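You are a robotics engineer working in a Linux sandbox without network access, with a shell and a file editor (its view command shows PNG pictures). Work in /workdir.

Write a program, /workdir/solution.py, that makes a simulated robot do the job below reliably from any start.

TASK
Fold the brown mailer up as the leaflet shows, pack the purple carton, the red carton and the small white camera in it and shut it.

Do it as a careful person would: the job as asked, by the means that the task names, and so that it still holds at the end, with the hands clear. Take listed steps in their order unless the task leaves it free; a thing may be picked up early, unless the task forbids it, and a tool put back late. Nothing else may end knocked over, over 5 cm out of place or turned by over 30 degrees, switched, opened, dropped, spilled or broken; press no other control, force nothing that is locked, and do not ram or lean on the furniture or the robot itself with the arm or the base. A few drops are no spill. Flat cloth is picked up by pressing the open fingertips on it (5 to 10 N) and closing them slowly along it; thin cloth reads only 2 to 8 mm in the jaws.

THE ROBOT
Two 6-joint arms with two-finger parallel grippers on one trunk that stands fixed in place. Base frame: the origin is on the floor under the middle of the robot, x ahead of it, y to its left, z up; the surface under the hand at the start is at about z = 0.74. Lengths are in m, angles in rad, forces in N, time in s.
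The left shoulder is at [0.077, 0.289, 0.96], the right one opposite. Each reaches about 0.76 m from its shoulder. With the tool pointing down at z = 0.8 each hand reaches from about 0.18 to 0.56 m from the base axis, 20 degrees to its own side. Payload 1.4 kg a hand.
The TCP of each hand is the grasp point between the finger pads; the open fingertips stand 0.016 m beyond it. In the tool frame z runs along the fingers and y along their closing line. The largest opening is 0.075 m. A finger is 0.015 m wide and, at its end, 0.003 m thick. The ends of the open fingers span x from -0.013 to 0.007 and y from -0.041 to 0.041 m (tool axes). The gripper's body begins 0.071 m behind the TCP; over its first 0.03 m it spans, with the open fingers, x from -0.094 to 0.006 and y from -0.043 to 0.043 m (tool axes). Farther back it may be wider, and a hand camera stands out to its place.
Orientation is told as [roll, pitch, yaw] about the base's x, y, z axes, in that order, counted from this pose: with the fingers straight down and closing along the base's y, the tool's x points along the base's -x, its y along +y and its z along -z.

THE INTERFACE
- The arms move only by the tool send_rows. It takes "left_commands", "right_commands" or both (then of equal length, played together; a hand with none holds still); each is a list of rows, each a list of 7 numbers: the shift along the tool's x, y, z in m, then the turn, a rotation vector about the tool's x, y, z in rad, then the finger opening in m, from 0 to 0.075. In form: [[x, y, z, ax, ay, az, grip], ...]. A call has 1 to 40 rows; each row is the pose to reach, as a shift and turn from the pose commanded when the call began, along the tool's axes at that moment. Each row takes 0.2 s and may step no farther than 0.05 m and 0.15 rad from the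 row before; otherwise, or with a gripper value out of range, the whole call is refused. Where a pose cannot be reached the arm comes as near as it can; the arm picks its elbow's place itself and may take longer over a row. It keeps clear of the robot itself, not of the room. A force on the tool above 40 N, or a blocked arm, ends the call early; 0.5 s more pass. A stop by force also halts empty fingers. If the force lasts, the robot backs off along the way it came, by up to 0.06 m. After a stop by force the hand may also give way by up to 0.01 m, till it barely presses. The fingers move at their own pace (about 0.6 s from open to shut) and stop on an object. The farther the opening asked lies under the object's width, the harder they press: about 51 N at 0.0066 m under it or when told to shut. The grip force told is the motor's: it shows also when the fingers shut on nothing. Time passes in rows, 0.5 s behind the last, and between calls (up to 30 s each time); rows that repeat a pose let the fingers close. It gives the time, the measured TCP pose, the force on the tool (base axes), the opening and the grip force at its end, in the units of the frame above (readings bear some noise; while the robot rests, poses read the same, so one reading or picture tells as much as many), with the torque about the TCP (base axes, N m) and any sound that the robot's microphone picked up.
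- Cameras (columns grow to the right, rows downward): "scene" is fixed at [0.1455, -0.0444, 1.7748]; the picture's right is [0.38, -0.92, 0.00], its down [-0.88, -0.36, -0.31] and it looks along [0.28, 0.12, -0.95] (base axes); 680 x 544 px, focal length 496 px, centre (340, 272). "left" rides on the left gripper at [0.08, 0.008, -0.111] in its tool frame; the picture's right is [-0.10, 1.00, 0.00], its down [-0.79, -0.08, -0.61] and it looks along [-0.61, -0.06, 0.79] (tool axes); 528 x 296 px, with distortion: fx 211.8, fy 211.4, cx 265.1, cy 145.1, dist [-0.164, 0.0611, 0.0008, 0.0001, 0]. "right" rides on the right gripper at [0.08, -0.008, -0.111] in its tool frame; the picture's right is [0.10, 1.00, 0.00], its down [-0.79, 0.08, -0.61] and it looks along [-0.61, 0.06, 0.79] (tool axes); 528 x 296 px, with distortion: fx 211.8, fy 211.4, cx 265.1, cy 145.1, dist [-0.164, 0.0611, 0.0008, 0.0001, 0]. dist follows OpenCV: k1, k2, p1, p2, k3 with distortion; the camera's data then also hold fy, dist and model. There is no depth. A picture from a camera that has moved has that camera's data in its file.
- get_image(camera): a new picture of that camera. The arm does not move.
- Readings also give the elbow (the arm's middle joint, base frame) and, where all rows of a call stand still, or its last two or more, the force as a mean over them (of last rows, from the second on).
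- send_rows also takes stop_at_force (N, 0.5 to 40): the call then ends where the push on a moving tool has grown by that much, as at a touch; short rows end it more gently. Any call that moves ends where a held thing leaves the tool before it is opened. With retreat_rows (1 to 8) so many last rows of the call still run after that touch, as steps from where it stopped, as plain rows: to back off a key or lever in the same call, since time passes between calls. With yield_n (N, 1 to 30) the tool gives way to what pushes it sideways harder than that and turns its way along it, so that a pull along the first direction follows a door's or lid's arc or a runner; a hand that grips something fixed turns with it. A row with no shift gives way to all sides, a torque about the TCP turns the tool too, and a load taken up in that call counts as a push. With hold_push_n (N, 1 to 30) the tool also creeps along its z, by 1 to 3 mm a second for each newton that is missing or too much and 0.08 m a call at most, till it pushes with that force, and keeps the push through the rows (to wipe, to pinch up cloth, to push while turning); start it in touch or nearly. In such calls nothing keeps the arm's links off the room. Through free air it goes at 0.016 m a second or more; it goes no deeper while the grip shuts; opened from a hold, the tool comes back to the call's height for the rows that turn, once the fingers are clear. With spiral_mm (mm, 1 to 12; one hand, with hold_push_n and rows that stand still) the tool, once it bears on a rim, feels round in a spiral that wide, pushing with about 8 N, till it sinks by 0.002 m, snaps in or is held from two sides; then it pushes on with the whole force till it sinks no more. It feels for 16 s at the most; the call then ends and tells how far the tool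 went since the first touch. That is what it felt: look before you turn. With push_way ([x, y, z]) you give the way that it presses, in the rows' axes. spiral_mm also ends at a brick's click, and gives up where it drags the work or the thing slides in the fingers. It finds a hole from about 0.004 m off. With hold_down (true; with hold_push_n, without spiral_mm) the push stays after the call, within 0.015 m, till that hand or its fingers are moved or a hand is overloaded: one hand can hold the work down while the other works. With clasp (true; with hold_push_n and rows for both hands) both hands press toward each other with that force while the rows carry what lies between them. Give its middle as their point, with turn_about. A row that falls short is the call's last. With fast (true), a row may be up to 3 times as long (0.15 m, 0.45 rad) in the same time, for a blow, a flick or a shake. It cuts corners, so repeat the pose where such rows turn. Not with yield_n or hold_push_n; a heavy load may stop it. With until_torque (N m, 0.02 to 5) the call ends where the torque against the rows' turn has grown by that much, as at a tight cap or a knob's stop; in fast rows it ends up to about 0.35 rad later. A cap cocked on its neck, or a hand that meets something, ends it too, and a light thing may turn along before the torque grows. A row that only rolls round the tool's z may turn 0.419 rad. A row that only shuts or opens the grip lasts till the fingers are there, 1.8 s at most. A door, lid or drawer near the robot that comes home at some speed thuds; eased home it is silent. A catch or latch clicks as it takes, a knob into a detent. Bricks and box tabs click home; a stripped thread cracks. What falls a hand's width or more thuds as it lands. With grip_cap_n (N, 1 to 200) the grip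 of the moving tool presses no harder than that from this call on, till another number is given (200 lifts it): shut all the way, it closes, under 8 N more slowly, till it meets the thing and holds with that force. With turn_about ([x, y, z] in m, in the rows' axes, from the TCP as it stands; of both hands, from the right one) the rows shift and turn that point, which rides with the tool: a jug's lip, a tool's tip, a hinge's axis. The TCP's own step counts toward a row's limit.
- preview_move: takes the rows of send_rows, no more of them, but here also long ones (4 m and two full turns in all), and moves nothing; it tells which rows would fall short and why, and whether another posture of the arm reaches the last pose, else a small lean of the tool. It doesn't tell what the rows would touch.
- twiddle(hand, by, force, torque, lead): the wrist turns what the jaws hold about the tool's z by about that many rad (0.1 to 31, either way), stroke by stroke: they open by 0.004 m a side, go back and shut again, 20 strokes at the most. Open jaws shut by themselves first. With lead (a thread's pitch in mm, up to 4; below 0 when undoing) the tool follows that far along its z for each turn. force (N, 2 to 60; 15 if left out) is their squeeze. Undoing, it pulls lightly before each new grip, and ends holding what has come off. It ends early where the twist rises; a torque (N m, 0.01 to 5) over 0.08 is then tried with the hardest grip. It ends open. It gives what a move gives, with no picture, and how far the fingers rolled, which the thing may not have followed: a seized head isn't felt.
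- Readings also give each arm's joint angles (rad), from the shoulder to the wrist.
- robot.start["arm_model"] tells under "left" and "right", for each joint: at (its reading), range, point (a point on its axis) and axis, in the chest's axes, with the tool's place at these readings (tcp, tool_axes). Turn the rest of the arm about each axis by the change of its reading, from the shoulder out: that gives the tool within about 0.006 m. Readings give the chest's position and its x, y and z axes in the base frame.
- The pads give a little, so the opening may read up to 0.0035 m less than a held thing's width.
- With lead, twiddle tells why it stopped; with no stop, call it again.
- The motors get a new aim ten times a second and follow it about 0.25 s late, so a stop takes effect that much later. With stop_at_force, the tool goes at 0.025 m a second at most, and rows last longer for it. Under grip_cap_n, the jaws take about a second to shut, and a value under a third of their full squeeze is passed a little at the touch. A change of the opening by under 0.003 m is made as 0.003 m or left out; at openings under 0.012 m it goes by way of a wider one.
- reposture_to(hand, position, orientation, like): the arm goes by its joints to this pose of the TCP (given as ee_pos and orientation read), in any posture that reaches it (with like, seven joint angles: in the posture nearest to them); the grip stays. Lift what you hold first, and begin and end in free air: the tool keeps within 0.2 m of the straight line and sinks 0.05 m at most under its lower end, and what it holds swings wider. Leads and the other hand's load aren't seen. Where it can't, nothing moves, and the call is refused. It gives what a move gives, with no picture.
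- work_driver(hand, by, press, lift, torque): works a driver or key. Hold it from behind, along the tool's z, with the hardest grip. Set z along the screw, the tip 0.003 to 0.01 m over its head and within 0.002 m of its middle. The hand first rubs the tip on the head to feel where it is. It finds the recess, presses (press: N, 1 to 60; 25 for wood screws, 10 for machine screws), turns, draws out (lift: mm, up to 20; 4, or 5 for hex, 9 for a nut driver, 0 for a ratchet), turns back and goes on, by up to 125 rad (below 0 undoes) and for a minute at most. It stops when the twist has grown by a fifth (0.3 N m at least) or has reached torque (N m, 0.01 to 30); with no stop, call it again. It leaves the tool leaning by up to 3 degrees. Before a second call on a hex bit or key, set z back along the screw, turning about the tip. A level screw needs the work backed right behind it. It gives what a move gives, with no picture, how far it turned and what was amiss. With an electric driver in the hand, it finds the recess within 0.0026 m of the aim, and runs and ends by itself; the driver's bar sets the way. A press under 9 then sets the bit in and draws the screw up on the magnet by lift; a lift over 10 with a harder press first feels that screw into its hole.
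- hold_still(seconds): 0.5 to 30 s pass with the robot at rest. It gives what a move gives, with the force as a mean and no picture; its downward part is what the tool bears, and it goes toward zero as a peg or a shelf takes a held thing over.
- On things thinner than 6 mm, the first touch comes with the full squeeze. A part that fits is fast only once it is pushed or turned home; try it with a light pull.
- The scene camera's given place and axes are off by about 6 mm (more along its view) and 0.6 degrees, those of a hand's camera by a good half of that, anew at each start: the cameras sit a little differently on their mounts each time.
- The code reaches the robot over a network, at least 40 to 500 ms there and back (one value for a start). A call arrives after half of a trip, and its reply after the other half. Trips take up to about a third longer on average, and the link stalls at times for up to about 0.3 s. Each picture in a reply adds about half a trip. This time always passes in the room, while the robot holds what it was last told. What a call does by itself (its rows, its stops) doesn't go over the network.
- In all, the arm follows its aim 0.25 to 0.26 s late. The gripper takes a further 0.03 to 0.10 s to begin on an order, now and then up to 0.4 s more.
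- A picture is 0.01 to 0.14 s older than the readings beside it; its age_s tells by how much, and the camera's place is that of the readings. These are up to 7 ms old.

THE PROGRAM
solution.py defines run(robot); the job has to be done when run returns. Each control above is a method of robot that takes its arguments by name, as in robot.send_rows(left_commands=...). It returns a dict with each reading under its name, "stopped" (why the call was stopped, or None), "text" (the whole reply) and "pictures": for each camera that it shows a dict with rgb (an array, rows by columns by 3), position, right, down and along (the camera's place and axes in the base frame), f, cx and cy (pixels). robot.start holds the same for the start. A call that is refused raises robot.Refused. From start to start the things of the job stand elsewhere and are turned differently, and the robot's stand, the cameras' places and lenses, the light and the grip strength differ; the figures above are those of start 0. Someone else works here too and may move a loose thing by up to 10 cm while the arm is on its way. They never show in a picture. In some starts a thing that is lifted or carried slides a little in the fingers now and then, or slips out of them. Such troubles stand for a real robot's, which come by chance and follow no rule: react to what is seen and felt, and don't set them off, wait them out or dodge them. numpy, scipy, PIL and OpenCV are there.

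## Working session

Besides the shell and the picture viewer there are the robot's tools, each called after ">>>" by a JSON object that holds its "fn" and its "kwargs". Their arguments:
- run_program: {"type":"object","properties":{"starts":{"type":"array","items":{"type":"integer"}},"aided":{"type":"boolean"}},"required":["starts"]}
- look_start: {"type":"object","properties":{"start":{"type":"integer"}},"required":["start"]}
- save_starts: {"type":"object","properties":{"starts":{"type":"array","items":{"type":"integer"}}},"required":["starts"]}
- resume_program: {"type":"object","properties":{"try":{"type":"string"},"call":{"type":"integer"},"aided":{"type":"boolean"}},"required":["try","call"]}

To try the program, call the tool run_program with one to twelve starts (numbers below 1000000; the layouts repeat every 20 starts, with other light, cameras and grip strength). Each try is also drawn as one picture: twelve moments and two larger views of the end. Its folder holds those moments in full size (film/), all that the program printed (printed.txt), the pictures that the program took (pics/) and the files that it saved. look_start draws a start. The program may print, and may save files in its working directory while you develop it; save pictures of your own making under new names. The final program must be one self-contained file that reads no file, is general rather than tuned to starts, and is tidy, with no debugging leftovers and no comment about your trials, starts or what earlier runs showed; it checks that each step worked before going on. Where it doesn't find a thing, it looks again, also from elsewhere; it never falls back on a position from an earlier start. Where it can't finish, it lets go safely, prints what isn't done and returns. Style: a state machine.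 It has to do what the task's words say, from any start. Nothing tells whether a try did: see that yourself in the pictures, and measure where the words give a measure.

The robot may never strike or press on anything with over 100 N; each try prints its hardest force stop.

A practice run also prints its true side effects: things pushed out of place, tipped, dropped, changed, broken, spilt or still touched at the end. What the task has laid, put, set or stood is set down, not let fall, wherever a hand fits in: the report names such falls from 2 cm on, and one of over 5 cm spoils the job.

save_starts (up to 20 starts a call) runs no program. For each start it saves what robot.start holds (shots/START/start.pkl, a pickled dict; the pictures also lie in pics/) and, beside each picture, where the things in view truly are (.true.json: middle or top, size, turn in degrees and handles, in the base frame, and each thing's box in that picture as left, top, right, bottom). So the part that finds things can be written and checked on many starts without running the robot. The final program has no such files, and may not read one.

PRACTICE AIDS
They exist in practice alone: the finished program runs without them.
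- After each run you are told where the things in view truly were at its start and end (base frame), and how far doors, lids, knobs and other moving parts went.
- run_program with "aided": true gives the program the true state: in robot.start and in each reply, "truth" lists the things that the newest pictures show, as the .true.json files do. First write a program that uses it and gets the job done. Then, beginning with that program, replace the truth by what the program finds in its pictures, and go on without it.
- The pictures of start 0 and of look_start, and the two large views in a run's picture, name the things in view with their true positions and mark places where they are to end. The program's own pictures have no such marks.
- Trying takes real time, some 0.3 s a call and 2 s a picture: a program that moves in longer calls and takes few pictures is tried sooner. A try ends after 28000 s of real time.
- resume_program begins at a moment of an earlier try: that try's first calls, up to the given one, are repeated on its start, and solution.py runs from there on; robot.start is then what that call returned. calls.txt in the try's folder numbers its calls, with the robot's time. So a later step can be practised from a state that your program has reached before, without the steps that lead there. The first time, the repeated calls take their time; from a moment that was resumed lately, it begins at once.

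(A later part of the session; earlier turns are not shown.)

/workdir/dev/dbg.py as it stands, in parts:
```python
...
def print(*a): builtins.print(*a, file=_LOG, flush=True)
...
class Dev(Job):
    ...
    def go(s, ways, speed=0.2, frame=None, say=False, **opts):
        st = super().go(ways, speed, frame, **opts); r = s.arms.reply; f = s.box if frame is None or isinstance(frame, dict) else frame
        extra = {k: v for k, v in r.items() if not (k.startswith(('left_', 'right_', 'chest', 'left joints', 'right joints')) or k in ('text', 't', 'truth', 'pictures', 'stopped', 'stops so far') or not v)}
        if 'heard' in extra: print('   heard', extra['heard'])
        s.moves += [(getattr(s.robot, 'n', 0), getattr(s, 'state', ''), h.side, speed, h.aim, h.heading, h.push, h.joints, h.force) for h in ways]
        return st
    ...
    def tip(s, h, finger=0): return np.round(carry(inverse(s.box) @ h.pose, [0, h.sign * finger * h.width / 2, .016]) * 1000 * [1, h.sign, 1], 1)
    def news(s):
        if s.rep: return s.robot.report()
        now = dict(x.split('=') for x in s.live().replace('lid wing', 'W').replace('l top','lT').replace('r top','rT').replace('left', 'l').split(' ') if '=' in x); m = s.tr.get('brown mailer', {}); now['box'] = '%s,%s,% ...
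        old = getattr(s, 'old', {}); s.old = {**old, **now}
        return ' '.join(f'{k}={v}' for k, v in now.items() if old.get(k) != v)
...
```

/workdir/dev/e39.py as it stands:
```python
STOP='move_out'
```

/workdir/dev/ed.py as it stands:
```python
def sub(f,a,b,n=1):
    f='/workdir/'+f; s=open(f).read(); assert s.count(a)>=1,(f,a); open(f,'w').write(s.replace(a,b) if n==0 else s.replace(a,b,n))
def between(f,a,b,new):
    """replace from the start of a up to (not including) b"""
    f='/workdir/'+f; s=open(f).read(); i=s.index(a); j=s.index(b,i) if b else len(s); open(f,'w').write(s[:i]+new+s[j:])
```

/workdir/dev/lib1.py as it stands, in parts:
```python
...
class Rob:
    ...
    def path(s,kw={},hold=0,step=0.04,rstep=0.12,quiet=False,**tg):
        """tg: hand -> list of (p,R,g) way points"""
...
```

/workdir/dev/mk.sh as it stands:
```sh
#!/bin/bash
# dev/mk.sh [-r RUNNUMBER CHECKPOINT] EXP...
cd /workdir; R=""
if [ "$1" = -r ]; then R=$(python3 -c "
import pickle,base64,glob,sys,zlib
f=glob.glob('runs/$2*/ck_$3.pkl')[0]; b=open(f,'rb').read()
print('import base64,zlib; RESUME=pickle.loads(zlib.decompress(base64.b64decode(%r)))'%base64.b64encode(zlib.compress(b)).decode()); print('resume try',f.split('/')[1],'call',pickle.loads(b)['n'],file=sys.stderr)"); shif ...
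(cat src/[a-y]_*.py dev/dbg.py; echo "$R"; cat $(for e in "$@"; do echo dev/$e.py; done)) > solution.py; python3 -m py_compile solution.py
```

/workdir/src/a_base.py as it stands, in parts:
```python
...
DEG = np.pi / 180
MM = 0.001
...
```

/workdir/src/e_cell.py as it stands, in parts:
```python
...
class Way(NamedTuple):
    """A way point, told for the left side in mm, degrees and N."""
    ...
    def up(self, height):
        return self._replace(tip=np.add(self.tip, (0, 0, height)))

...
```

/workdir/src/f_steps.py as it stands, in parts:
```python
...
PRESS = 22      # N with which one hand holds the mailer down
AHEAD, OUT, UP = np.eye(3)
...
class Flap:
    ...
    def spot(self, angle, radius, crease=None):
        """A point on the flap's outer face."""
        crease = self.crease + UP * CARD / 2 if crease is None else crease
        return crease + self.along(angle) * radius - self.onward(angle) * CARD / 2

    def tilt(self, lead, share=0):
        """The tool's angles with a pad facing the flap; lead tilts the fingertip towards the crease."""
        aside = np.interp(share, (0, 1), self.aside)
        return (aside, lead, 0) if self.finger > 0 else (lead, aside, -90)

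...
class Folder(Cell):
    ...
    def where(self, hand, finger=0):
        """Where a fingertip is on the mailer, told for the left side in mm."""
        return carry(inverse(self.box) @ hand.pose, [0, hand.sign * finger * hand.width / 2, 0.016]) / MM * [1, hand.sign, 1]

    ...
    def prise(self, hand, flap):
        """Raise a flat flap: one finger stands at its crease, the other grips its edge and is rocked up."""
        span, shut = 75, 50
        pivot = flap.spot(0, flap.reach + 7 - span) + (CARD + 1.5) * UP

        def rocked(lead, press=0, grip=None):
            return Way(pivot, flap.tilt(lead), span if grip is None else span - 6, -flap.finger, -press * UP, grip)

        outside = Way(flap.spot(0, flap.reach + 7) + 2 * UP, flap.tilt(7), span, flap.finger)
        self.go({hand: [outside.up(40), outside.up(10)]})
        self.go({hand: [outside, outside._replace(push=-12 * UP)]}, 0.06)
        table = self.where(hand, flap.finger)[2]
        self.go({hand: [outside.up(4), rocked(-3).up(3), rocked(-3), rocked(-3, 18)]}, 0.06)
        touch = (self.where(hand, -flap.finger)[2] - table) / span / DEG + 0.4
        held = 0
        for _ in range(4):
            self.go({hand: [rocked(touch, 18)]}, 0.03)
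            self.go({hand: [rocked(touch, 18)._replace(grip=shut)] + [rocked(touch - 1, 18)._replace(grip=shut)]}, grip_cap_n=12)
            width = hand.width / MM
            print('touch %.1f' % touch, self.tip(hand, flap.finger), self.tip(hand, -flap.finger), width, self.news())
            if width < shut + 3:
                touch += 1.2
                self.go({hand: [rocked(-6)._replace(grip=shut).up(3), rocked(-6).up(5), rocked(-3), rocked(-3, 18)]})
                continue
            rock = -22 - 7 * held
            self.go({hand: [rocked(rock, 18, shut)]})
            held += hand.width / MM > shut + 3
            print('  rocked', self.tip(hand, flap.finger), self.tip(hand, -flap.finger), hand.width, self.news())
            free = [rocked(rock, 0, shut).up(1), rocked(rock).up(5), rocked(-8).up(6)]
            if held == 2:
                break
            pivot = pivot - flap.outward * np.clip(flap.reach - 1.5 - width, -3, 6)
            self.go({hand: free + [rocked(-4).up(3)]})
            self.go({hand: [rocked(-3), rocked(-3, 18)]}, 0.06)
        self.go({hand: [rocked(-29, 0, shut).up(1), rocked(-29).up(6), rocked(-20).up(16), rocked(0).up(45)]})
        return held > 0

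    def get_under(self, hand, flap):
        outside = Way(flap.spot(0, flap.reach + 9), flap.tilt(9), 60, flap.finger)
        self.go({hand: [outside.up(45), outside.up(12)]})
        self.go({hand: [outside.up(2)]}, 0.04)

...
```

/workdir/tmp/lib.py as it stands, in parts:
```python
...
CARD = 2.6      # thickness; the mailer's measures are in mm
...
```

```bash
cd /workdir && python3 - <<'E'
import sys; sys.path.insert(0,'dev')
from ed import *
sub('src/f_steps.py',"            width = hand.width / MM\n            print('touch %.1f' % touch, self.tip(hand, flap.finger), self.tip(hand, -flap.finger), width, self.news())\n            if width < shut + 3:",
"            edge = self.where(hand, flap.finger)\n            print('touch %.1f' % touch, self.tip(hand, flap.finger), self.tip(hand, -flap.finger), hand.width, self.news())\n            if hand.width / MM < shut + 3:")
sub('src/f_steps.py',"pivot = pivot - flap.outward * np.clip(flap.reach - 1.5 - width, -3, 6)","pivot = pivot + flap.outward * np.clip((edge - pivot) @ flap.outward + 4 - span, -4, 4)")
sub('src/f_steps.py',"        held = 0\n        for _ in range(4):","        held = 0\n        for _ in range(5):")
E
cat > dev/p.sh <<'E'
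#!/bin/bash
# prise statistics of a run
cd /workdir; for d in runs/$1*; do echo "$d $(grep -E '^CK (crease|front_w)|touch|rocked' $d/out.txt | sed -E 's/ +/ /g; s/\[ /[/g; s/ \]/]/g; s/box=[^ ]*//; s/ t=.*//; s/0\.0([0-9]{2})[0-9]*/\1/; s/^ rocked \[[^]]*\] \[[^]]*\]/>/; s/touch //' | cut -c1-70 | paste -sd'|')"; done
E
chmod +x dev/p.sh; echo "STOP='front_ear'" > dev/e39.py; dev/mk.sh -r 075_start6 front_wall_r go e39; sed -n 1,200p src/d_calib.py | head -0; cat src/d_things.py | head -30
```

```text
# ---------------------------------------------------------------- seeing the things

class Thing(NamedTuple):
    name: str
    side: str           # the hand that takes it
    size: Sequence      # length, width and height in mm
    floor: float        # the height it is set down at
    warmth: Sequence    # the range of its colour, counted from the table's
    yellow: Sequence


THINGS = [Thing("purple carton", "right", (75, 48, 16), CARD, (0.28, 9), (-9, -0.35)),
          Thing("red carton", "right", (75, 48, 16), CARD + 16, (0.42, 9), (-0.05, 9)),
          Thing("small white camera", "left", (62, 52, 28), CARD, (-0.1, 0.3), (-0.9, -0.27))]
CUBE = np.array(list(product((-0.5, 0.5), (-0.5, 0.5), (0, 1))))


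def likeness(view, thing, ground):
    """How much each pixel has a thing's colour, from 0 to 1; ground is points of which a good part show the bare table."""
    pixels = view.project(ground)
    warmth, yellow = (sample(image, pixels[view.shows(pixels)]) for image in (view.warmth, view.yellow))
    table = (yellow > np.percentile(yellow, 50))
    table &= warmth <= np.median(warmth[table])
    result = 1
    for image, usual, (low, high) in ((view.warmth, warmth, thing.warmth), (view.yellow, yellow, thing.yellow)):
        image = image - np.median(usual[table])
        result = result * np.clip(np.minimum(image - low, high - image) / 0.16 + 0.5, 0, 1)
    return resultresume try 075_start6 call 69
```

>>> {"fn": "resume_program", "kwargs": {"try": "075_start6", "call": 69, "aided": true}}

```text
start 6: the program ran to its end; ended at 474 s after 155 calls; force stops 1, the hardest at 40 N; side effects: mailer is still touched; picture: runs/088_start6/film.png
truly, at the start (base frame, m): brown mailer middle [0.33, -0.051, 0.741], turned -88.0 degrees; purple carton middle [0.459, -0.269, 0.748], turned -81.0 degrees; brown mailer inside top [0.334, -0.051, 0.743], turned -88.0 degrees; red carton middle [0.619, -0.279, 0.748], turned -95.0 degrees; small white camera middle [0.496, 0.179, 0.754], turned -86.0 degrees; brown mailer left front ear middle [0.231, 0.073, 0.741], turned to -0.0 degrees (shut 90.0, open 0.0); brown mailer left outer wall middle [0.326, 0.087, 0.741], turned to 0.0 degrees (shut 90.0, open 0.0); brown mailer left wall top middle [0.325, 0.126, 0.741], turned to 0.0 degrees (shut 90.0, open 0.0); brown mailer right wall top middle [0.336, -0.229, 0.741], turned to 0.0 degrees (shut 90.0, open 0.0); brown mailer right inner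 wall middle [0.337, -0.267, 0.741], turned to 0.0 degrees (shut 90.0, open 0.0); brown mailer left inner wall middle [0.324, 0.165, 0.741], turned to 0.0 degrees (shut 90.0, open 0.0); brown mailer right outer wall middle [0.334, -0.19, 0.741], turned to 0.0 degrees (shut 90.0, open 0.0); brown mailer front wall middle [0.234, -0.054, 0.741], turned to 0.0 degrees (shut 90.0, open 0.0); brown mailer right front ear middle [0.238, -0.182, 0.741], turned to -0.0 degrees (shut 90.0, open 0.0); brown mailer left back ear middle [0.422, 0.079, 0.741], turned to 0.0 degrees (shut 90.0, open 0.0); travel bottle middle [0.445, -0.37, 0.782], turned -115.0 degrees
truly, at the end (base frame, m): brown mailer middle [0.412, -0.075, 0.741], turned -99.0 degrees; purple carton middle [0.485, -0.279, 0.748], turned -93.0 degrees; brown mailer inside top [0.416, -0.076, 0.743], turned -99.0 degrees; red carton middle [0.641, -0.293, 0.748], turned -103.0 degrees; small white camera middle [0.529, 0.187, 0.754], turned -66.0 degrees; brown mailer front wall middle [0.344, -0.065, 0.776], turned to 78.1 degrees (shut 90.0, open 0.0); brown mailer back wall middle [0.508, -0.09, 0.742], turned to 0.0 degrees (shut 90.0, open 0.0); brown mailer left outer wall middle [0.433, 0.062, 0.741], turned to 0.0 degrees (shut 90.0, open 0.0); brown mailer right front ear middle [0.325, -0.191, 0.775], turned to -1.1 degrees (shut 90.0, open 0.0); brown mailer left front ear middle [0.363, 0.061, 0.775], turned to -1.1 degrees (shut 90.0, open 0.0); brown mailer left back ear middle [0.526, 0.036, 0.742], turned to 0.0 degrees (shut 90.0, open 0.0); brown mailer left wall top middle [0.439, 0.1, 0.742], turned to 0.2 degrees (shut 90.0, open 0.0); brown mailer right outer wall middle [0.391, -0.213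, 0.742], turned to 0.0 degrees (shut 90.0, open 0.0); brown mailer right wall top middle [0.385, -0.251, 0.742], turned to -0.0 degrees (shut 90.0, open 0.0); brown mailer right inner wall middle [0.38, -0.288, 0.748], turned to 10.6 degrees (shut 90.0, open 0.0); brown mailer right back ear middle [0.488, -0.216, 0.742], turned to 0.0 degrees (shut 90.0, open 0.0)
truly, parts that move: brown mailer left front ear turns from 90 (shut) to 0 (open) degrees: -0 at the start, -5.1 to 0.1 on the way, -1.1 at the end; brown mailer left outer wall turns from 90 (shut) to 0 (open) degrees: 0 at the start, 0 to 0 on the way, 0 at the end; brown mailer left wall top turns from 90 (shut) to 0 (open) degrees: 0 at the start, 0 to 0.3 on the way, 0.2 at the end; brown mailer right wall top turns from 90 (shut) to 0 (open) degrees: 0 at the start, -1 to 0.3 on the way, -0 at the end; brown mailer right inner wall turns from 90 (shut) to 0 (open) degrees: 0 at the start, 0 to 31 on the way, 10.6 at the end; brown mailer left inner wall turns from 90 (shut) to 0 (open) degrees: 0 at the start, 0 to 0.1 on the way, 0.1 at the end; brown mailer right outer wall turns from 90 (shut) to 0 (open) degrees: 0 at the start, 0 to 0 on the way, 0 at the end; brown mailer front wall turns from 90 (shut) to 0 (open) degrees: 0 at the start, 0 to 137.3 on the way, 78.1 at the end
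```

```bash
cd /workdir && dev/p.sh 088; head -8 runs/088*/out.txt | cut -c1-100
```

```text
runs/088_start6 CK front_wall_r 70|0.6 [-140.1 55.9 4.3] [-73.4 55.9 2.6] 66 front=2|> 50 |0.6 [-139.1 56.8 3.7] [-73.7 56.9 3.3] 65 front=1|> 49 |0.6 [-139.4 57.5 3.9] [-74. 57.5 3.] 65 front=2|> 49 |0.6 [-139.5 57.1 3.6] [-75. 57.3 2.9] 64 front=1|> 52 |0.6 [-139.3 55.8 3.9] [-75.8 55.7 3.2] 63 front=2|> 50 |CK front_wall_r1 106|0.8 [-140. 55.8 3.] [-69. 55.8 2.4] 71 front=1|> 49 |0.8 [-140. 56.6 2.8] [-74.6 56.7 2.5] 65 |> 49 |0.8 [-139.6 56.7 3.4] [-77.9 56.9 3.1] 61 |> 49 |0.8 [-139.4 57. 3.7] [-77.7 57.1 3.4] 61 front=2|> 50 |0.8 [-139.9 57.5 3.4] [-76.7 57.7 2.9] 63 |> 50 |CK front_wall_r2 145|0.7 [-139.8 55.4 4.1] [-70.7 55.6 2.8] 69 |> 52 |0.7 [-139.7 57.1 3.3] [-75.2 57.2 2.8] 64 |> 49 |0.7 [-139.9 56.6 3.4] [-76.4 56.8 2.9] 63 front=1|> 50 |0.7 [-139.7 57.2 3.4] [-76.8 57.4 2.9] 62 front=2|> 51 |0.7 [-140.5 57.6 3.5] [-76.6 57.7 2.8] 63 |> 51 |CK front_wall_r3 181|0.4 [-139.1 55.4 5.3] [-74.3 55.4 3.3] 64 |> 51 |0.4 [-139.5 58. 3.8] [-74.1 58.2 2.7] 65 |> 49 |0.4 [-139.5 56.6 4.3] [-75.3 56.7 3.5] 64 |> 51 |0.4 [-139.5 56.6 3.8] [-75. 56.7 2.9] 64 |> 62 front=4|0.4 [-139.1 56.7 4.1] [-73.4 56.9 3.5] 65 front=5|> 65 front=33
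CK front_wall_r 70 t=91
touch 0.6 [-140.1   55.9    4.3] [-73.4  55.9   2.6] 0.0667 front=2
  rocked [-115.2   56.9   21. ] [-68.5  54.5   2.9] 0.0502 
touch 0.6 [-139.1   56.8    3.7] [-73.7  56.9   3.3] 0.0654 front=1
  rocked [-116.3   58.2   20.5] [-70.2  56.1   3.3] 0.0493 
touch 0.6 [-139.4   57.5    3.9] [-74.   57.5   3. ] 0.0654 front=2
  rocked [-116.6   58.8   20.7] [-70.6  56.7   3.2] 0.0493 
touch 0.6 [-139.5   57.1    3.6] [-75.   57.3   2.9] 0.0645 front=1
```

```bash
cd /workdir && python3 - <<'E'
import sys; sys.path.insert(0,'dev')
from ed import *
between('src/f_steps.py','    def prise(self, hand, flap):','    def get_under(','''    def prise(self, hand, flap):
        """Raise a flat flap: one finger stands at its crease, the other grips its edge and is rocked up. Returns whether it did."""
        span, shut = 75, 50
        pivot = flap.spot(0, flap.reach + 7 - span) + (CARD + 1.5) * UP

        def rocked(lead, press=0, grip=None):
            push = -press * (UP + (0.23 * flap.outward if grip else 0))
            return Way(pivot, flap.tilt(lead), span if grip is None else span - 6, -flap.finger, push, grip)

        outside = Way(flap.spot(0, flap.reach + 7) + 2 * UP, flap.tilt(7), span, flap.finger)
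        self.go({hand: [outside.up(40), outside.up(10)]})
        self.go({hand: [outside, outside._replace(push=-14 * UP)]}, 0.06)
        table = self.where(hand, flap.finger)[2]
        self.go({hand: [outside.up(4), rocked(-3).up(3), rocked(-3), rocked(-3, PRESS)]}, 0.06)
        touch = (self.where(hand, -flap.finger)[2] - table) / span / DEG + 0.6
        held = 0
        for _ in range(5):
            self.go({hand: [rocked(touch, PRESS)]}, 0.03)
            self.go({hand: [rocked(touch, PRESS)._replace(grip=shut), rocked(touch - 1, PRESS, shut)._replace(opening=span)]}, grip_cap_n=16)
            width = hand.width / MM
            print('touch %.1f' % touch, self.tip(hand, flap.finger), self.tip(hand, -flap.finger), hand.width, 'F%.0f' % hand.force[2], self.news())
            if width < shut + 3:
                touch += 1.2
                self.go({hand: [rocked(-6)._replace(grip=shut).up(3), rocked(-6).up(5), rocked(-3), rocked(-3, PRESS)]})
                continue
            rock = -22 - 7 * held
            self.go({hand: [rocked(rock, PRESS, shut)]})
            held += hand.width / MM > shut + 3
            print('  rocked', self.tip(hand, flap.finger), self.tip(hand, -flap.finger), hand.width, self.news())
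            if held == 2:
                break
            pivot = pivot - flap.outward * np.clip(flap.reach - 1.5 - width, -2, 2)
            self.go({hand: [rocked(rock, 0, shut).up(1), rocked(rock).up(5), rocked(-8).up(6), rocked(-4).up(3)]})
            self.go({hand: [rocked(-3), rocked(-3, PRESS)]}, 0.06)
        self.go({hand: [rocked(-29, 0, shut).up(1), rocked(-29).up(6), rocked(-20).up(16), rocked(0).up(45)]})
        return held > 0

''')
E
dev/mk.sh -r 075_start6 front_wall_r go e39; grep -h '\*\*' runs/088*/out.txt | cut -c1-150
```

```text
   ** STOP stopped in row 3 (right hand): the force on the tool passed its limit at 40 N (the readings are from after theresume try 075_start6 call 69
```

>>> {"fn": "resume_program", "kwargs": {"try": "075_start6", "call": 69, "aided": true}}

```text
start 6: the program ran to its end; ended at 165 s after 32 calls; force stops 0; side effects: mailer is still touched; picture: runs/089_start6/film.png
truly, at the start (base frame, m): brown mailer middle [0.33, -0.051, 0.741], turned -88.0 degrees; purple carton middle [0.459, -0.269, 0.748], turned -81.0 degrees; brown mailer inside top [0.334, -0.051, 0.743], turned -88.0 degrees; red carton middle [0.619, -0.279, 0.748], turned -95.0 degrees; small white camera middle [0.496, 0.179, 0.754], turned -86.0 degrees; brown mailer left front ear middle [0.231, 0.073, 0.741], turned to -0.0 degrees (shut 90.0, open 0.0); brown mailer left outer wall middle [0.326, 0.087, 0.741], turned to 0.0 degrees (shut 90.0, open 0.0); brown mailer left wall top middle [0.325, 0.126, 0.741], turned to 0.0 degrees (shut 90.0, open 0.0); brown mailer right wall top middle [0.336, -0.229, 0.741], turned to 0.0 degrees (shut 90.0, open 0.0); brown mailer right inner wall middle [0.337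, -0.267, 0.741], turned to 0.0 degrees (shut 90.0, open 0.0); brown mailer left inner wall middle [0.324, 0.165, 0.741], turned to 0.0 degrees (shut 90.0, open 0.0); brown mailer right outer wall middle [0.334, -0.19, 0.741], turned to 0.0 degrees (shut 90.0, open 0.0); brown mailer front wall middle [0.234, -0.054, 0.741], turned to 0.0 degrees (shut 90.0, open 0.0); brown mailer right front ear middle [0.238, -0.182, 0.741], turned to -0.0 degrees (shut 90.0, open 0.0); brown mailer left back ear middle [0.422, 0.079, 0.741], turned to 0.0 degrees (shut 90.0, open 0.0); travel bottle middle [0.445, -0.37, 0.782], turned -115.0 degrees
truly, at the end (base frame, m): brown mailer middle [0.412, -0.076, 0.741], turned -99.0 degrees; purple carton middle [0.485, -0.279, 0.748], turned -93.0 degrees; brown mailer inside top [0.416, -0.076, 0.743], turned -99.0 degrees; red carton middle [0.641, -0.293, 0.748], turned -103.0 degrees; small white camera middle [0.529, 0.187, 0.754], turned -66.0 degrees; brown mailer front wall middle [0.345, -0.065, 0.776], turned to 79.2 degrees (shut 90.0, open 0.0); brown mailer back wall middle [0.508, -0.091, 0.742], turned to 0.0 degrees (shut 90.0, open 0.0); brown mailer left outer wall middle [0.433, 0.062, 0.741], turned to 0.0 degrees (shut 90.0, open 0.0); brown mailer right front ear middle [0.325, -0.191, 0.775], turned to -1.0 degrees (shut 90.0, open 0.0); brown mailer left front ear middle [0.364, 0.061, 0.775], turned to -1.0 degrees (shut 90.0, open 0.0); brown mailer left back ear middle [0.526, 0.036, 0.742], turned to 0.0 degrees (shut 90.0, open 0.0); brown mailer left wall top middle [0.439, 0.1, 0.742], turned to 0.3 degrees (shut 90.0, open 0.0); brown mailer right outer wall middle [0.391, -0.213, 0.742], turned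 to 0.0 degrees (shut 90.0, open 0.0); brown mailer right wall top middle [0.385, -0.251, 0.742], turned to -0.0 degrees (shut 90.0, open 0.0); brown mailer right inner wall middle [0.379, -0.288, 0.748], turned to 10.6 degrees (shut 90.0, open 0.0); brown mailer right back ear middle [0.487, -0.216, 0.742], turned to 0.0 degrees (shut 90.0, open 0.0)
truly, parts that move: brown mailer left front ear turns from 90 (shut) to 0 (open) degrees: -0 at the start, -10.5 to -0 on the way, -1 at the end; brown mailer left outer wall turns from 90 (shut) to 0 (open) degrees: 0 at the start, 0 to 0 on the way, 0 at the end; brown mailer left wall top turns from 90 (shut) to 0 (open) degrees: 0 at the start, 0 to 0.3 on the way, 0.3 at the end; brown mailer right wall top turns from 90 (shut) to 0 (open) degrees: 0 at the start, 0 to 0 on the way, -0 at the end; brown mailer right inner wall turns from 90 (shut) to 0 (open) degrees: 0 at the start, 0 to 10.6 on the way, 10.6 at the end; brown mailer left inner wall turns from 90 (shut) to 0 (open) degrees: 0 at the start, 0 to 0.1 on the way, 0.1 at the end; brown mailer right outer wall turns from 90 (shut) to 0 (open) degrees: 0 at the start, 0 to 0 on the way, 0 at the end; brown mailer front wall turns from 90 (shut) to 0 (open) degrees: 0 at the start, 0 to 140.1 on the way, 79.2 at the end
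```

```bash
cd /workdir && dev/p.sh 089;  grep -h '\*\*' runs/089*/out.txt | cut -c1-150
```

```text
runs/089_start6 CK front_wall_r 70|0.1 [-122. 55.3 3.6] [-70.5 55.2 3.] 51 F22 |1.3 [-136.3 56.9 2.7] [-66.5 57. 3.] 69 F21 front=1|> 68 front=24|1.3 [-135.9 57.4 2.2] [-67.1 57.5 3.] 68 F24 front=8|> 67 front=37
```

```bash
cd /workdir && python3 - <<'E'
import sys; sys.path.insert(0,'dev')
from ed import *
f='src/f_steps.py'
sub(f,"outside._replace(push=-14 * UP)","outside._replace(push=-12 * UP)")
sub(f,"rocked(-3).up(3), rocked(-3), rocked(-3, PRESS)]}, 0.06)\n        touch = (self.where(hand, -flap.finger)[2] - table) / span / DEG + 0.6","rocked(-3).up(3), rocked(-3), rocked(-3, 18)]}, 0.06)\n        touch = (self.where(hand, -flap.finger)[2] - table) / span / DEG + 0.8")
sub(f,"            held += hand.width / MM > shut + 3\n","            if hand.width / MM > shut + 3:\n                held += 1\n            else:\n                touch += 0.5\n")
E
cat src/d_fit.py | sed -n 1,140p
```

```text
# ---------------------------------------------------------------- seeing the folded mailer

def panel_edges():
    """Points along each panel's outline in the flat blank: the panel's number, the point and the outward direction."""
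    numbers, points, outward = [], [], []
    for number, (*_, outline) in enumerate(PANELS.values()):
        for a, b in zip(outline, np.roll(outline, -1, axis=0)):
            count = round(np.linalg.norm(b - a) / 0.005)
            for share in (np.arange(count) + 0.5) / max(count, 1):
                numbers.append(number)
                points.append([*(a + share * (b - a)), CARD / 2 * MM])
                outward.append(unit([b[1] - a[1], a[0] - b[0], 0]))
    return np.array(numbers), np.array(points), np.array(outward)


def panel_chart():
    """For each panel, the square millimetres of the flat blank that it covers."""
    chart = np.zeros((len(PANELS), 640, 640), np.uint8)
    for layer, (*_, outline) in zip(chart, PANELS.values()):
        cv2.fillPoly(layer, [np.round(outline[:, ::-1] / MM + 300).astype(np.int32)], 1)
    return chart > 0


EDGE_PANEL, EDGE_POINT, EDGE_OUT = panel_edges()
CHART = panel_chart()
LOOSE = ("front", "back", "lid", "left wing", "right wing")     # once folded, these shift a little on their own


def first_hits(frames, origin, points):
    """The panel that the ray to each point meets first, or -1, and how far along the way to the point that is."""
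    start = np.einsum("pi,pij->pj", origin - frames[:, :3, 3], frames[:, :3, :3])[:, None]
    rays = (points - origin) @ frames[:, :3, :3]
    share = (CARD / 2 * MM - start[..., 2]) / (rays[..., 2] + 1e-12)
    cells = np.clip((start[..., :2] + share[..., None] * rays[..., :2]) / MM + 300.5, 0, 639).astype(int)
    share = np.where(CHART[np.arange(len(frames))[:, None], cells[..., 0], cells[..., 1]] & (share > 0), share, np.inf)
    return np.where(np.isfinite(share.min(axis=0)), share.argmin(axis=0), -1), share.min(axis=0)


class Evidence:
    """How well a picture bears out the edges that the mailer would show in it."""

    def __init__(self, view):
        self.view = view
        self.images = {blur: cv2.GaussianBlur(np.dstack([view.warmth, view.light]), (0, 0), blur) for blur in (0.7, 2.5)}

    def edges(self, box, angles):
        """Pixels, normals and lengths of the edges in view, which of them stand against the room, and by how much their inner side is darker."""
        view, frames = self.view, panel_frames(box, angles)
        frames = np.array([frames[name] for name in PANELS])
        origin, turns = view.place[:3, 3], frames[EDGE_PANEL, :3, :3]
        points = np.einsum("nij,nj->ni", turns, EDGE_POINT) + frames[EDGE_PANEL, :3, 3]
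        seen = view.shows(view.project(points))
        own, points, outward, turns = EDGE_PANEL[seen], points[seen], np.einsum("nij,nj->ni", turns[seen], EDGE_OUT[seen]), turns[seen]
        facing = frames[:, :3, 2] * np.sign(((origin - frames[:, :3, 3]) * frames[:, :3, 2]).sum(axis=1))[:, None]
        facing = np.vstack([facing, UP])
        distance = np.linalg.norm(points - origin, axis=1)[:, None]
        across = np.cross(np.cross(outward, turns[:, :, 2]), points - origin) / distance
        length = np.linalg.norm(across, axis=1)[:, None] + 1e-9
        across *= np.sign((across * outward).sum(axis=1))[:, None] / length
        aside = across * distance * 0.009
        (inner, outer), (_, beyond) = (np.split(part, 2) for part in first_hits(frames, origin, np.vstack([points - aside, points + aside])))
        joined = np.abs(beyond - 1) < 0.035
        alike = (facing[own] * facing[outer]).sum(axis=1) > 0.93
        shown = (inner == own) & np.where(joined, ~alike, beyond > 1)
        rim = facing[own] * np.sign((facing[own] * across).sum(axis=1))[:, None]
        points = points + CARD / 2 * MM * np.where(joined[:, None], facing[own] + facing[outer], rim)
        pixels = view.project(points[shown])
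        normals = view.project((points + aside)[shown]) - pixels
        weights = (length / distance)[:, 0] * np.where(joined, 0.5, 1) * 0.25
        darker = facing[outer, 2].clip(0) - facing[own, 2].clip(0)
        return pixels, normals / np.linalg.norm(normals, axis=1)[:, None], weights[shown], (outer < 0)[shown], darker[shown]

    def scores(self, box, angles, blur):
        pixels, normals, weights, free, darker = self.edges(box, angles)
        if not len(pixels):
            return pixels, weights, weights
        lines = np.float32(pixels + np.array([-1, 1])[:, None, None] * normals * (1 + blur))
        inside, outside = cv2.remap(self.images[blur], lines[..., 0], lines[..., 1], cv2.INTER_LINEAR)
        warmth, light = (inside - outside).T
        shaded = np.abs(darker) > 0.25
        colour = np.tanh(warmth / 0.09)
        shade = np.tanh(np.where(shaded, -np.sign(darker) * light, np.abs(light)) / 0.35)
        return pixels, weights, np.where(free, np.where(shaded, 0.5 * colour + 0.7 * shade, colour), shade) - 0.2

    def score(self, box, angles, blur):
        _, weights, scores = self.scores(box, angles, blur)
        return weights @ scores


def climb(score, values, steps, blur):
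    """Change one value at a time by its step for as long as that raises the score."""
    values, best = np.array(values, float), score(values, blur)
    for _ in range(12):
        start = best
        for change in np.diag(steps):
            for way in (change, -change):
                before = best
                while (trial := score(values + way, blur)) > best:
                    values, best = values + way, trial
                if best > before:
                    break
        if best == start:
            break
    return values


def fit_mailer(pictures, box, angles, sought, reach):
    """The mailer's pose, within reach mm of the one expected, and its angles, and the share of its edges that the pictures bear out."""
    loose = list(dict.fromkeys([*sought, *(name for name in LOOSE if name in angles)]))
    expected = np.array([0, 0, 0, *(angles.get(name, 0) for name in loose)])

    def shape(values):
        return box @ nudge([values[0] * MM, values[1] * MM, 0, 0, 0, values[2] * DEG]), {**angles, **dict(zip(loose, values[3:]))}

    def score(values, blur):
        return sum(picture.score(*shape(values), blur) for picture in pictures) - 0.02 * np.abs(values - expected).sum()

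    def best(options, blur, count=1):
        return sorted(options, key=lambda values: -score(values, blur))[:count]

    def refine(values):
        for size, blur in ((2, 2.5), (1, 0.7), (0.4, 0.7)):
            for name in sought:
                at = np.arange(len(values)) == 3 + loose.index(name)
                tried = np.arange(0, 121, 4) if blur > 1 else values[at] + np.arange(-12, 13, 1.5)
                values, = best((np.where(at, angle, values) for angle in tried), blur)
            values = climb(score, values, size * np.array([1, 1, 0.5] + [1.5] * len(loose)), blur)
        return values

    shifts = np.arange(-reach, reach + 1, 6)
    turns = np.arange(-(reach // 20), reach // 20 + 1) * 5
    starts = best((np.r_[place, expected[3:]] for place in product(shifts, shifts, turns)), 2.5, 1 + reach // 30)
    values = max(map(refine, starts), key=lambda values: score(values, 0.7))
    weights, scores = np.hstack([picture.scores(*shape(values), 0.7)[1:] for picture in pictures])
    return *shape(values), weights @ scores / max(weights.sum(), 60)
```

```bash
cd /workdir && grep -nE "self\.(trace|note|log|news|tip|enter)\(|print\(" src/*.py | grep -vE "^src/(f_steps|g_pack|h_lid|i_job)" | cut -c1-150; sed -n 95,255p src/d_calib.py
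```

```text
src/b_arms.py:122:            self.log('STOP', 'anchor refused', str(e)[:100])
src/b_arms.py:183:                self.log("STOP", stopped[:110])
src/b_arms.py:195:            self.log('settle', round(miss / MM, 1))
src/e_cell.py:68:            self.log('sight', hand.side, count)
src/e_cell.py:82:            self.log('fit', number, round(quality, 2), apart(box, before))
    along = along[8:-8]
    best = (steps * np.exp(-(along / radius) ** 2 / 2)).argmax(axis=1)
    height = steps[np.arange(len(best)), best]
    weight = np.maximum(steps - 0.7 * height[:, None], 0) * (np.abs(along - along[best][:, None]) < 2.1)
    return (weight * along).sum(axis=1) / (weight.sum(axis=1) + 1e-9), height


def search_blank(view):
    """Rough pose of the flat blank as this picture has it, and the share of its rim that shows there."""
    cell, reach = 0.004, 4
    xs, ys = np.arange(-0.1, 0.95, cell), np.arange(-0.6, 0.7, cell)
    pixels = view.project(grid(xs, ys)).astype(np.float32)
    warmth = cv2.GaussianBlur(cv2.remap(view.warmth, pixels[..., 0], pixels[..., 1], cv2.INTER_LINEAR), (0, 0), 1)
    seen = view.shows(pixels)
    steps = []
    for angle in np.arange(16) * np.pi / 8:
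        shift = np.round(np.array([np.cos(angle), np.sin(angle)]) * reach).astype(int)
        step = np.roll(warmth, shift, (0, 1)) - np.roll(warmth, -shift, (0, 1))
        valid = np.roll(seen, shift, (0, 1)) & np.roll(seen, -shift, (0, 1))
        steps.append(np.where(valid, np.where(step < 0.17, np.clip(step / 0.06, -0.5, 1), 0) - 0.2, 0).astype(np.float32))
    rows, columns = slice(65, 175), slice(90, 230)      # where the mailer's middle may lie
    best = (-1, None)
    for yaw in np.radians(np.arange(-45, 46, 3)):
        cells = np.round(RIM[::2] @ rot_z(yaw).T / cell).astype(int)
        ways = np.round((np.arctan2(RIM_OUT[::2, 1], RIM_OUT[::2, 0]) + yaw) * 8 / np.pi).astype(int) % 16
        score = sum(steps[way][rows.start + i:rows.stop + i, columns.start + j:columns.stop + j]
                    for (i, j, _), way in zip(cells, ways)) / len(cells)
        i, j = np.unravel_index(score.argmax(), score.shape)
        if score[i, j] > best[0]:
            best = (score[i, j], on_table(xs[rows][i], ys[columns][j], yaw))
    return best[::-1]


def fit_to_blank(view, blank):
    """The camera's place in the frame of the flat blank, how sure that is, and the number of rim points that agree."""
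    start = inverse(blank) @ view.place
    change = np.zeros(6)
    for radius in (14, 14, 10, 7, 5, 4, 3, 3):
        place = start @ nudge(change)
        pixels = view.project(RIM, place)
        tangents = view.project(RIM + np.cross(RIM_OUT, [0, 0, MM]), place) - pixels
        normals = tangents[:, ::-1] * [1, -1] / (np.linalg.norm(tangents, axis=1)[:, None] + 1e-9)
        normals *= np.sign(((view.project(RIM + RIM_OUT * MM, place) - pixels) * normals).sum(axis=1))[:, None]
        seen = view.shows(pixels)
        offsets, heights = find_steps(view.warmth, pixels, normals, radius, 0.16)
        seen &= heights > 0.03
        slopes = np.stack([((view.project(RIM, start @ nudge(change + d * 1e-4)) - pixels) * normals).sum(axis=1) / 1e-4
                           for d in np.eye(6)], axis=1)
        prior = np.diag(1 / np.repeat([0.01, 0.05], 3) ** 2) * radius ** 2 / 4
        weights = seen * 1.0
        for _ in range(6):
            knowledge = slopes.T @ (weights[:, None] * slopes)
            step = np.linalg.solve(knowledge + prior, slopes.T @ (weights * offsets) - prior @ change)
            misses = offsets - slopes @ step
            weights = seen / (1 + (4 * misses / radius) ** 2)
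        change += step
    spread = np.linalg.inv(knowledge / 9 + prior * 0.01)
    return start @ nudge(change), spread, int((seen & (np.abs(misses) < 1)).sum())


FINGERTIP = np.array([6, 0.7, 16]) * MM       # the corner that stands highest in the hand's picture


def find_fingertips(views):
    """Pixels of the two fingertips, which stay dark in all of a hand's pictures."""
    view = views[0]
    bright = np.max([cv2.GaussianBlur(v.rgb[..., 0].astype(np.float32), (0, 0), 0.6) for v in views], axis=0)
    found = []
    for sign in (1, -1):
        point = (FINGERTIP + [0, view.width / 2, 0]) * [1, sign, 1]
        left, top = np.round(view.project(point, view.seat)).astype(int) - 20
        patch = cv2.resize(bright[top:top + 52, left:left + 40], None, fx=4, fy=4, interpolation=cv2.INTER_CUBIC)
        dark = np.percentile(patch[-40:], 15)
        rows = np.percentile(patch[:80], 30)
        _, labels = cv2.connectedComponents((patch < 0.55 * dark + 0.45 * rows).astype(np.uint8))
        counts = np.bincount(labels[-8:].ravel(), minlength=2)
        ys, xs = np.nonzero(labels == 1 + counts[1:].argmax())
        if len(ys) > 500 and ys.min() > 4:
            apex = np.array([xs[ys < ys.min() + 6].mean(), ys.min()])
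            found.append((point, (apex + 0.5) / 4 - 0.5 + [left, top]))
    return found


def blank_in(sighting):
    """The pose of the flat blank that a sighting gives."""
    view, place, _ = sighting
    seen = view.expected() @ inverse(place)
    return on_table(*seen[:2, 3], rotvec(seen[:3, :3])[2])


def apart(a, b):
    """How far the rim of the mailer moves, in mm, between two poses of it."""
    step = gap(a, b)
    return (np.linalg.norm(step[:3]) + 0.15 * np.linalg.norm(step[3:])) / MM


def calibrate(hands, sightings, blank):
    """Fit joint offsets, camera mounts and the blank's pose to the sightings of the blank. Returns that pose."""
    tips = {hand: find_fingertips([view for view, *_ in sightings if view.hand is hand]) for hand in hands}
    seats = {view.hand: view for view, *_ in sightings}
    weights = [np.linalg.inv(np.linalg.cholesky(spread + np.diag(np.repeat([0.001, 0.002], 3) ** 2)))
               for _, _, spread in sightings]
    usual = np.r_[[0.1, 0.1, 0.3], np.tile(np.repeat([0.03, 0.03, 0.003, 0.006], 3), len(hands))]

    def apply(values):
        for hand, part in zip(hands, values[3:].reshape(-1, 12)):
            hand.offset, hand.mount = part[:6], part[6:]
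        return blank @ nudge([values[0], values[1], 0, 0, 0, values[2]])

    def misses(scaled):
        base = apply(scaled * usual)
        result = [scaled]
        result += [weight @ gap(view.expected(), base @ place) for (view, place, _), weight in zip(sightings, weights)]
        result += [(pixel - seats[hand].project(point, seats[hand].seat @ nudge(hand.mount))) / 0.7
                   for hand in hands for point, pixel in tips[hand]]
        return np.concatenate(result)

    return apply(least_squares(misses, np.zeros(len(usual)), loss="soft_l1", f_scale=2, ftol=1e-4).x * usual)


def grid(xs, ys, height=0.0):
    return np.stack([*np.meshgrid(xs, ys, indexing="ij"), np.full((len(xs), len(ys)), TABLE + height)], axis=-1)


def usual(view, image, points):
    """The median of an image over those of the points that the view shows."""
    pixels = view.project(points)
    return np.median(sample(image, pixels[view.shows(pixels)]))


def free_beside(view, blank):
    """How far the table is free from the middle of the flat blank towards the side of the view's hand."""
    aside = np.arange(0.255, 0.37, 0.002)
    ground = grid(np.arange(0.31, 0.39, 0.004), blank[1, 3] + view.hand.sign * aside, 0.02)
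    pixels = view.project(ground)
    seen = view.shows(pixels) & (np.abs(carry(inverse(blank), ground)[..., 1]) > 0.255)
    warmer = seen * (sample(view.warmth, pixels) - usual(view, view.warmth, carry(blank, RIM + 0.012 * RIM_OUT)))
    taken = warmer > max(0.05, 0.4 * np.percentile(warmer, 97))
    share = np.convolve(taken.sum(axis=0) / np.maximum(seen.sum(axis=0), 5), np.ones(5) / 5, "same")
    return aside[share > 0.5].min(initial=aside[-1])


def choose_place(view, blank, lane):
    """Where to work: in the middle of the lane and within good reach, with the lid clear of anything white behind it."""
    cell = 0.002
    xs, ys = np.arange(0.45, 0.78, cell), blank[1, 3] + np.arange(-0.1, 0.25, cell)
    pixels = view.project(grid(xs, ys))
    card = usual(view, view.yellow, carry(blank, RIM - 0.01 * RIM_OUT))
    white = view.shows(pixels) & (sample(view.yellow, pixels) < card - 0.25) & (ys > blank[1, 3] + 0.06)
    blocked = np.maximum.accumulate(cv2.morphologyEx(white.astype(np.uint8), cv2.MORPH_OPEN, np.ones((7, 7))), axis=0)
    room = np.minimum(cv2.distanceTransform(1 - blocked, cv2.DIST_L2, 3) * cell / MM, 99)

    def place(nearer, aside, yaw):
        return on_table((402 - 0.5 * yaw - nearer) * MM, lane + aside * MM, yaw * DEG)

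    def cost(option):
        rim = carry(place(*option), RIM[RIM[:, 0] > 0.15])
        clear = sample(room, (rim[:, 1::-1] - [ys[0], xs[0]]) / cell).min()
        return np.abs(option) @ (0.2, 0.2, 0.5) + 4 * max(0, 8 - clear)

    return place(*min(product((0, 6, 12), range(0, -17, -4), range(0, -17, -1)), key=cost))
```

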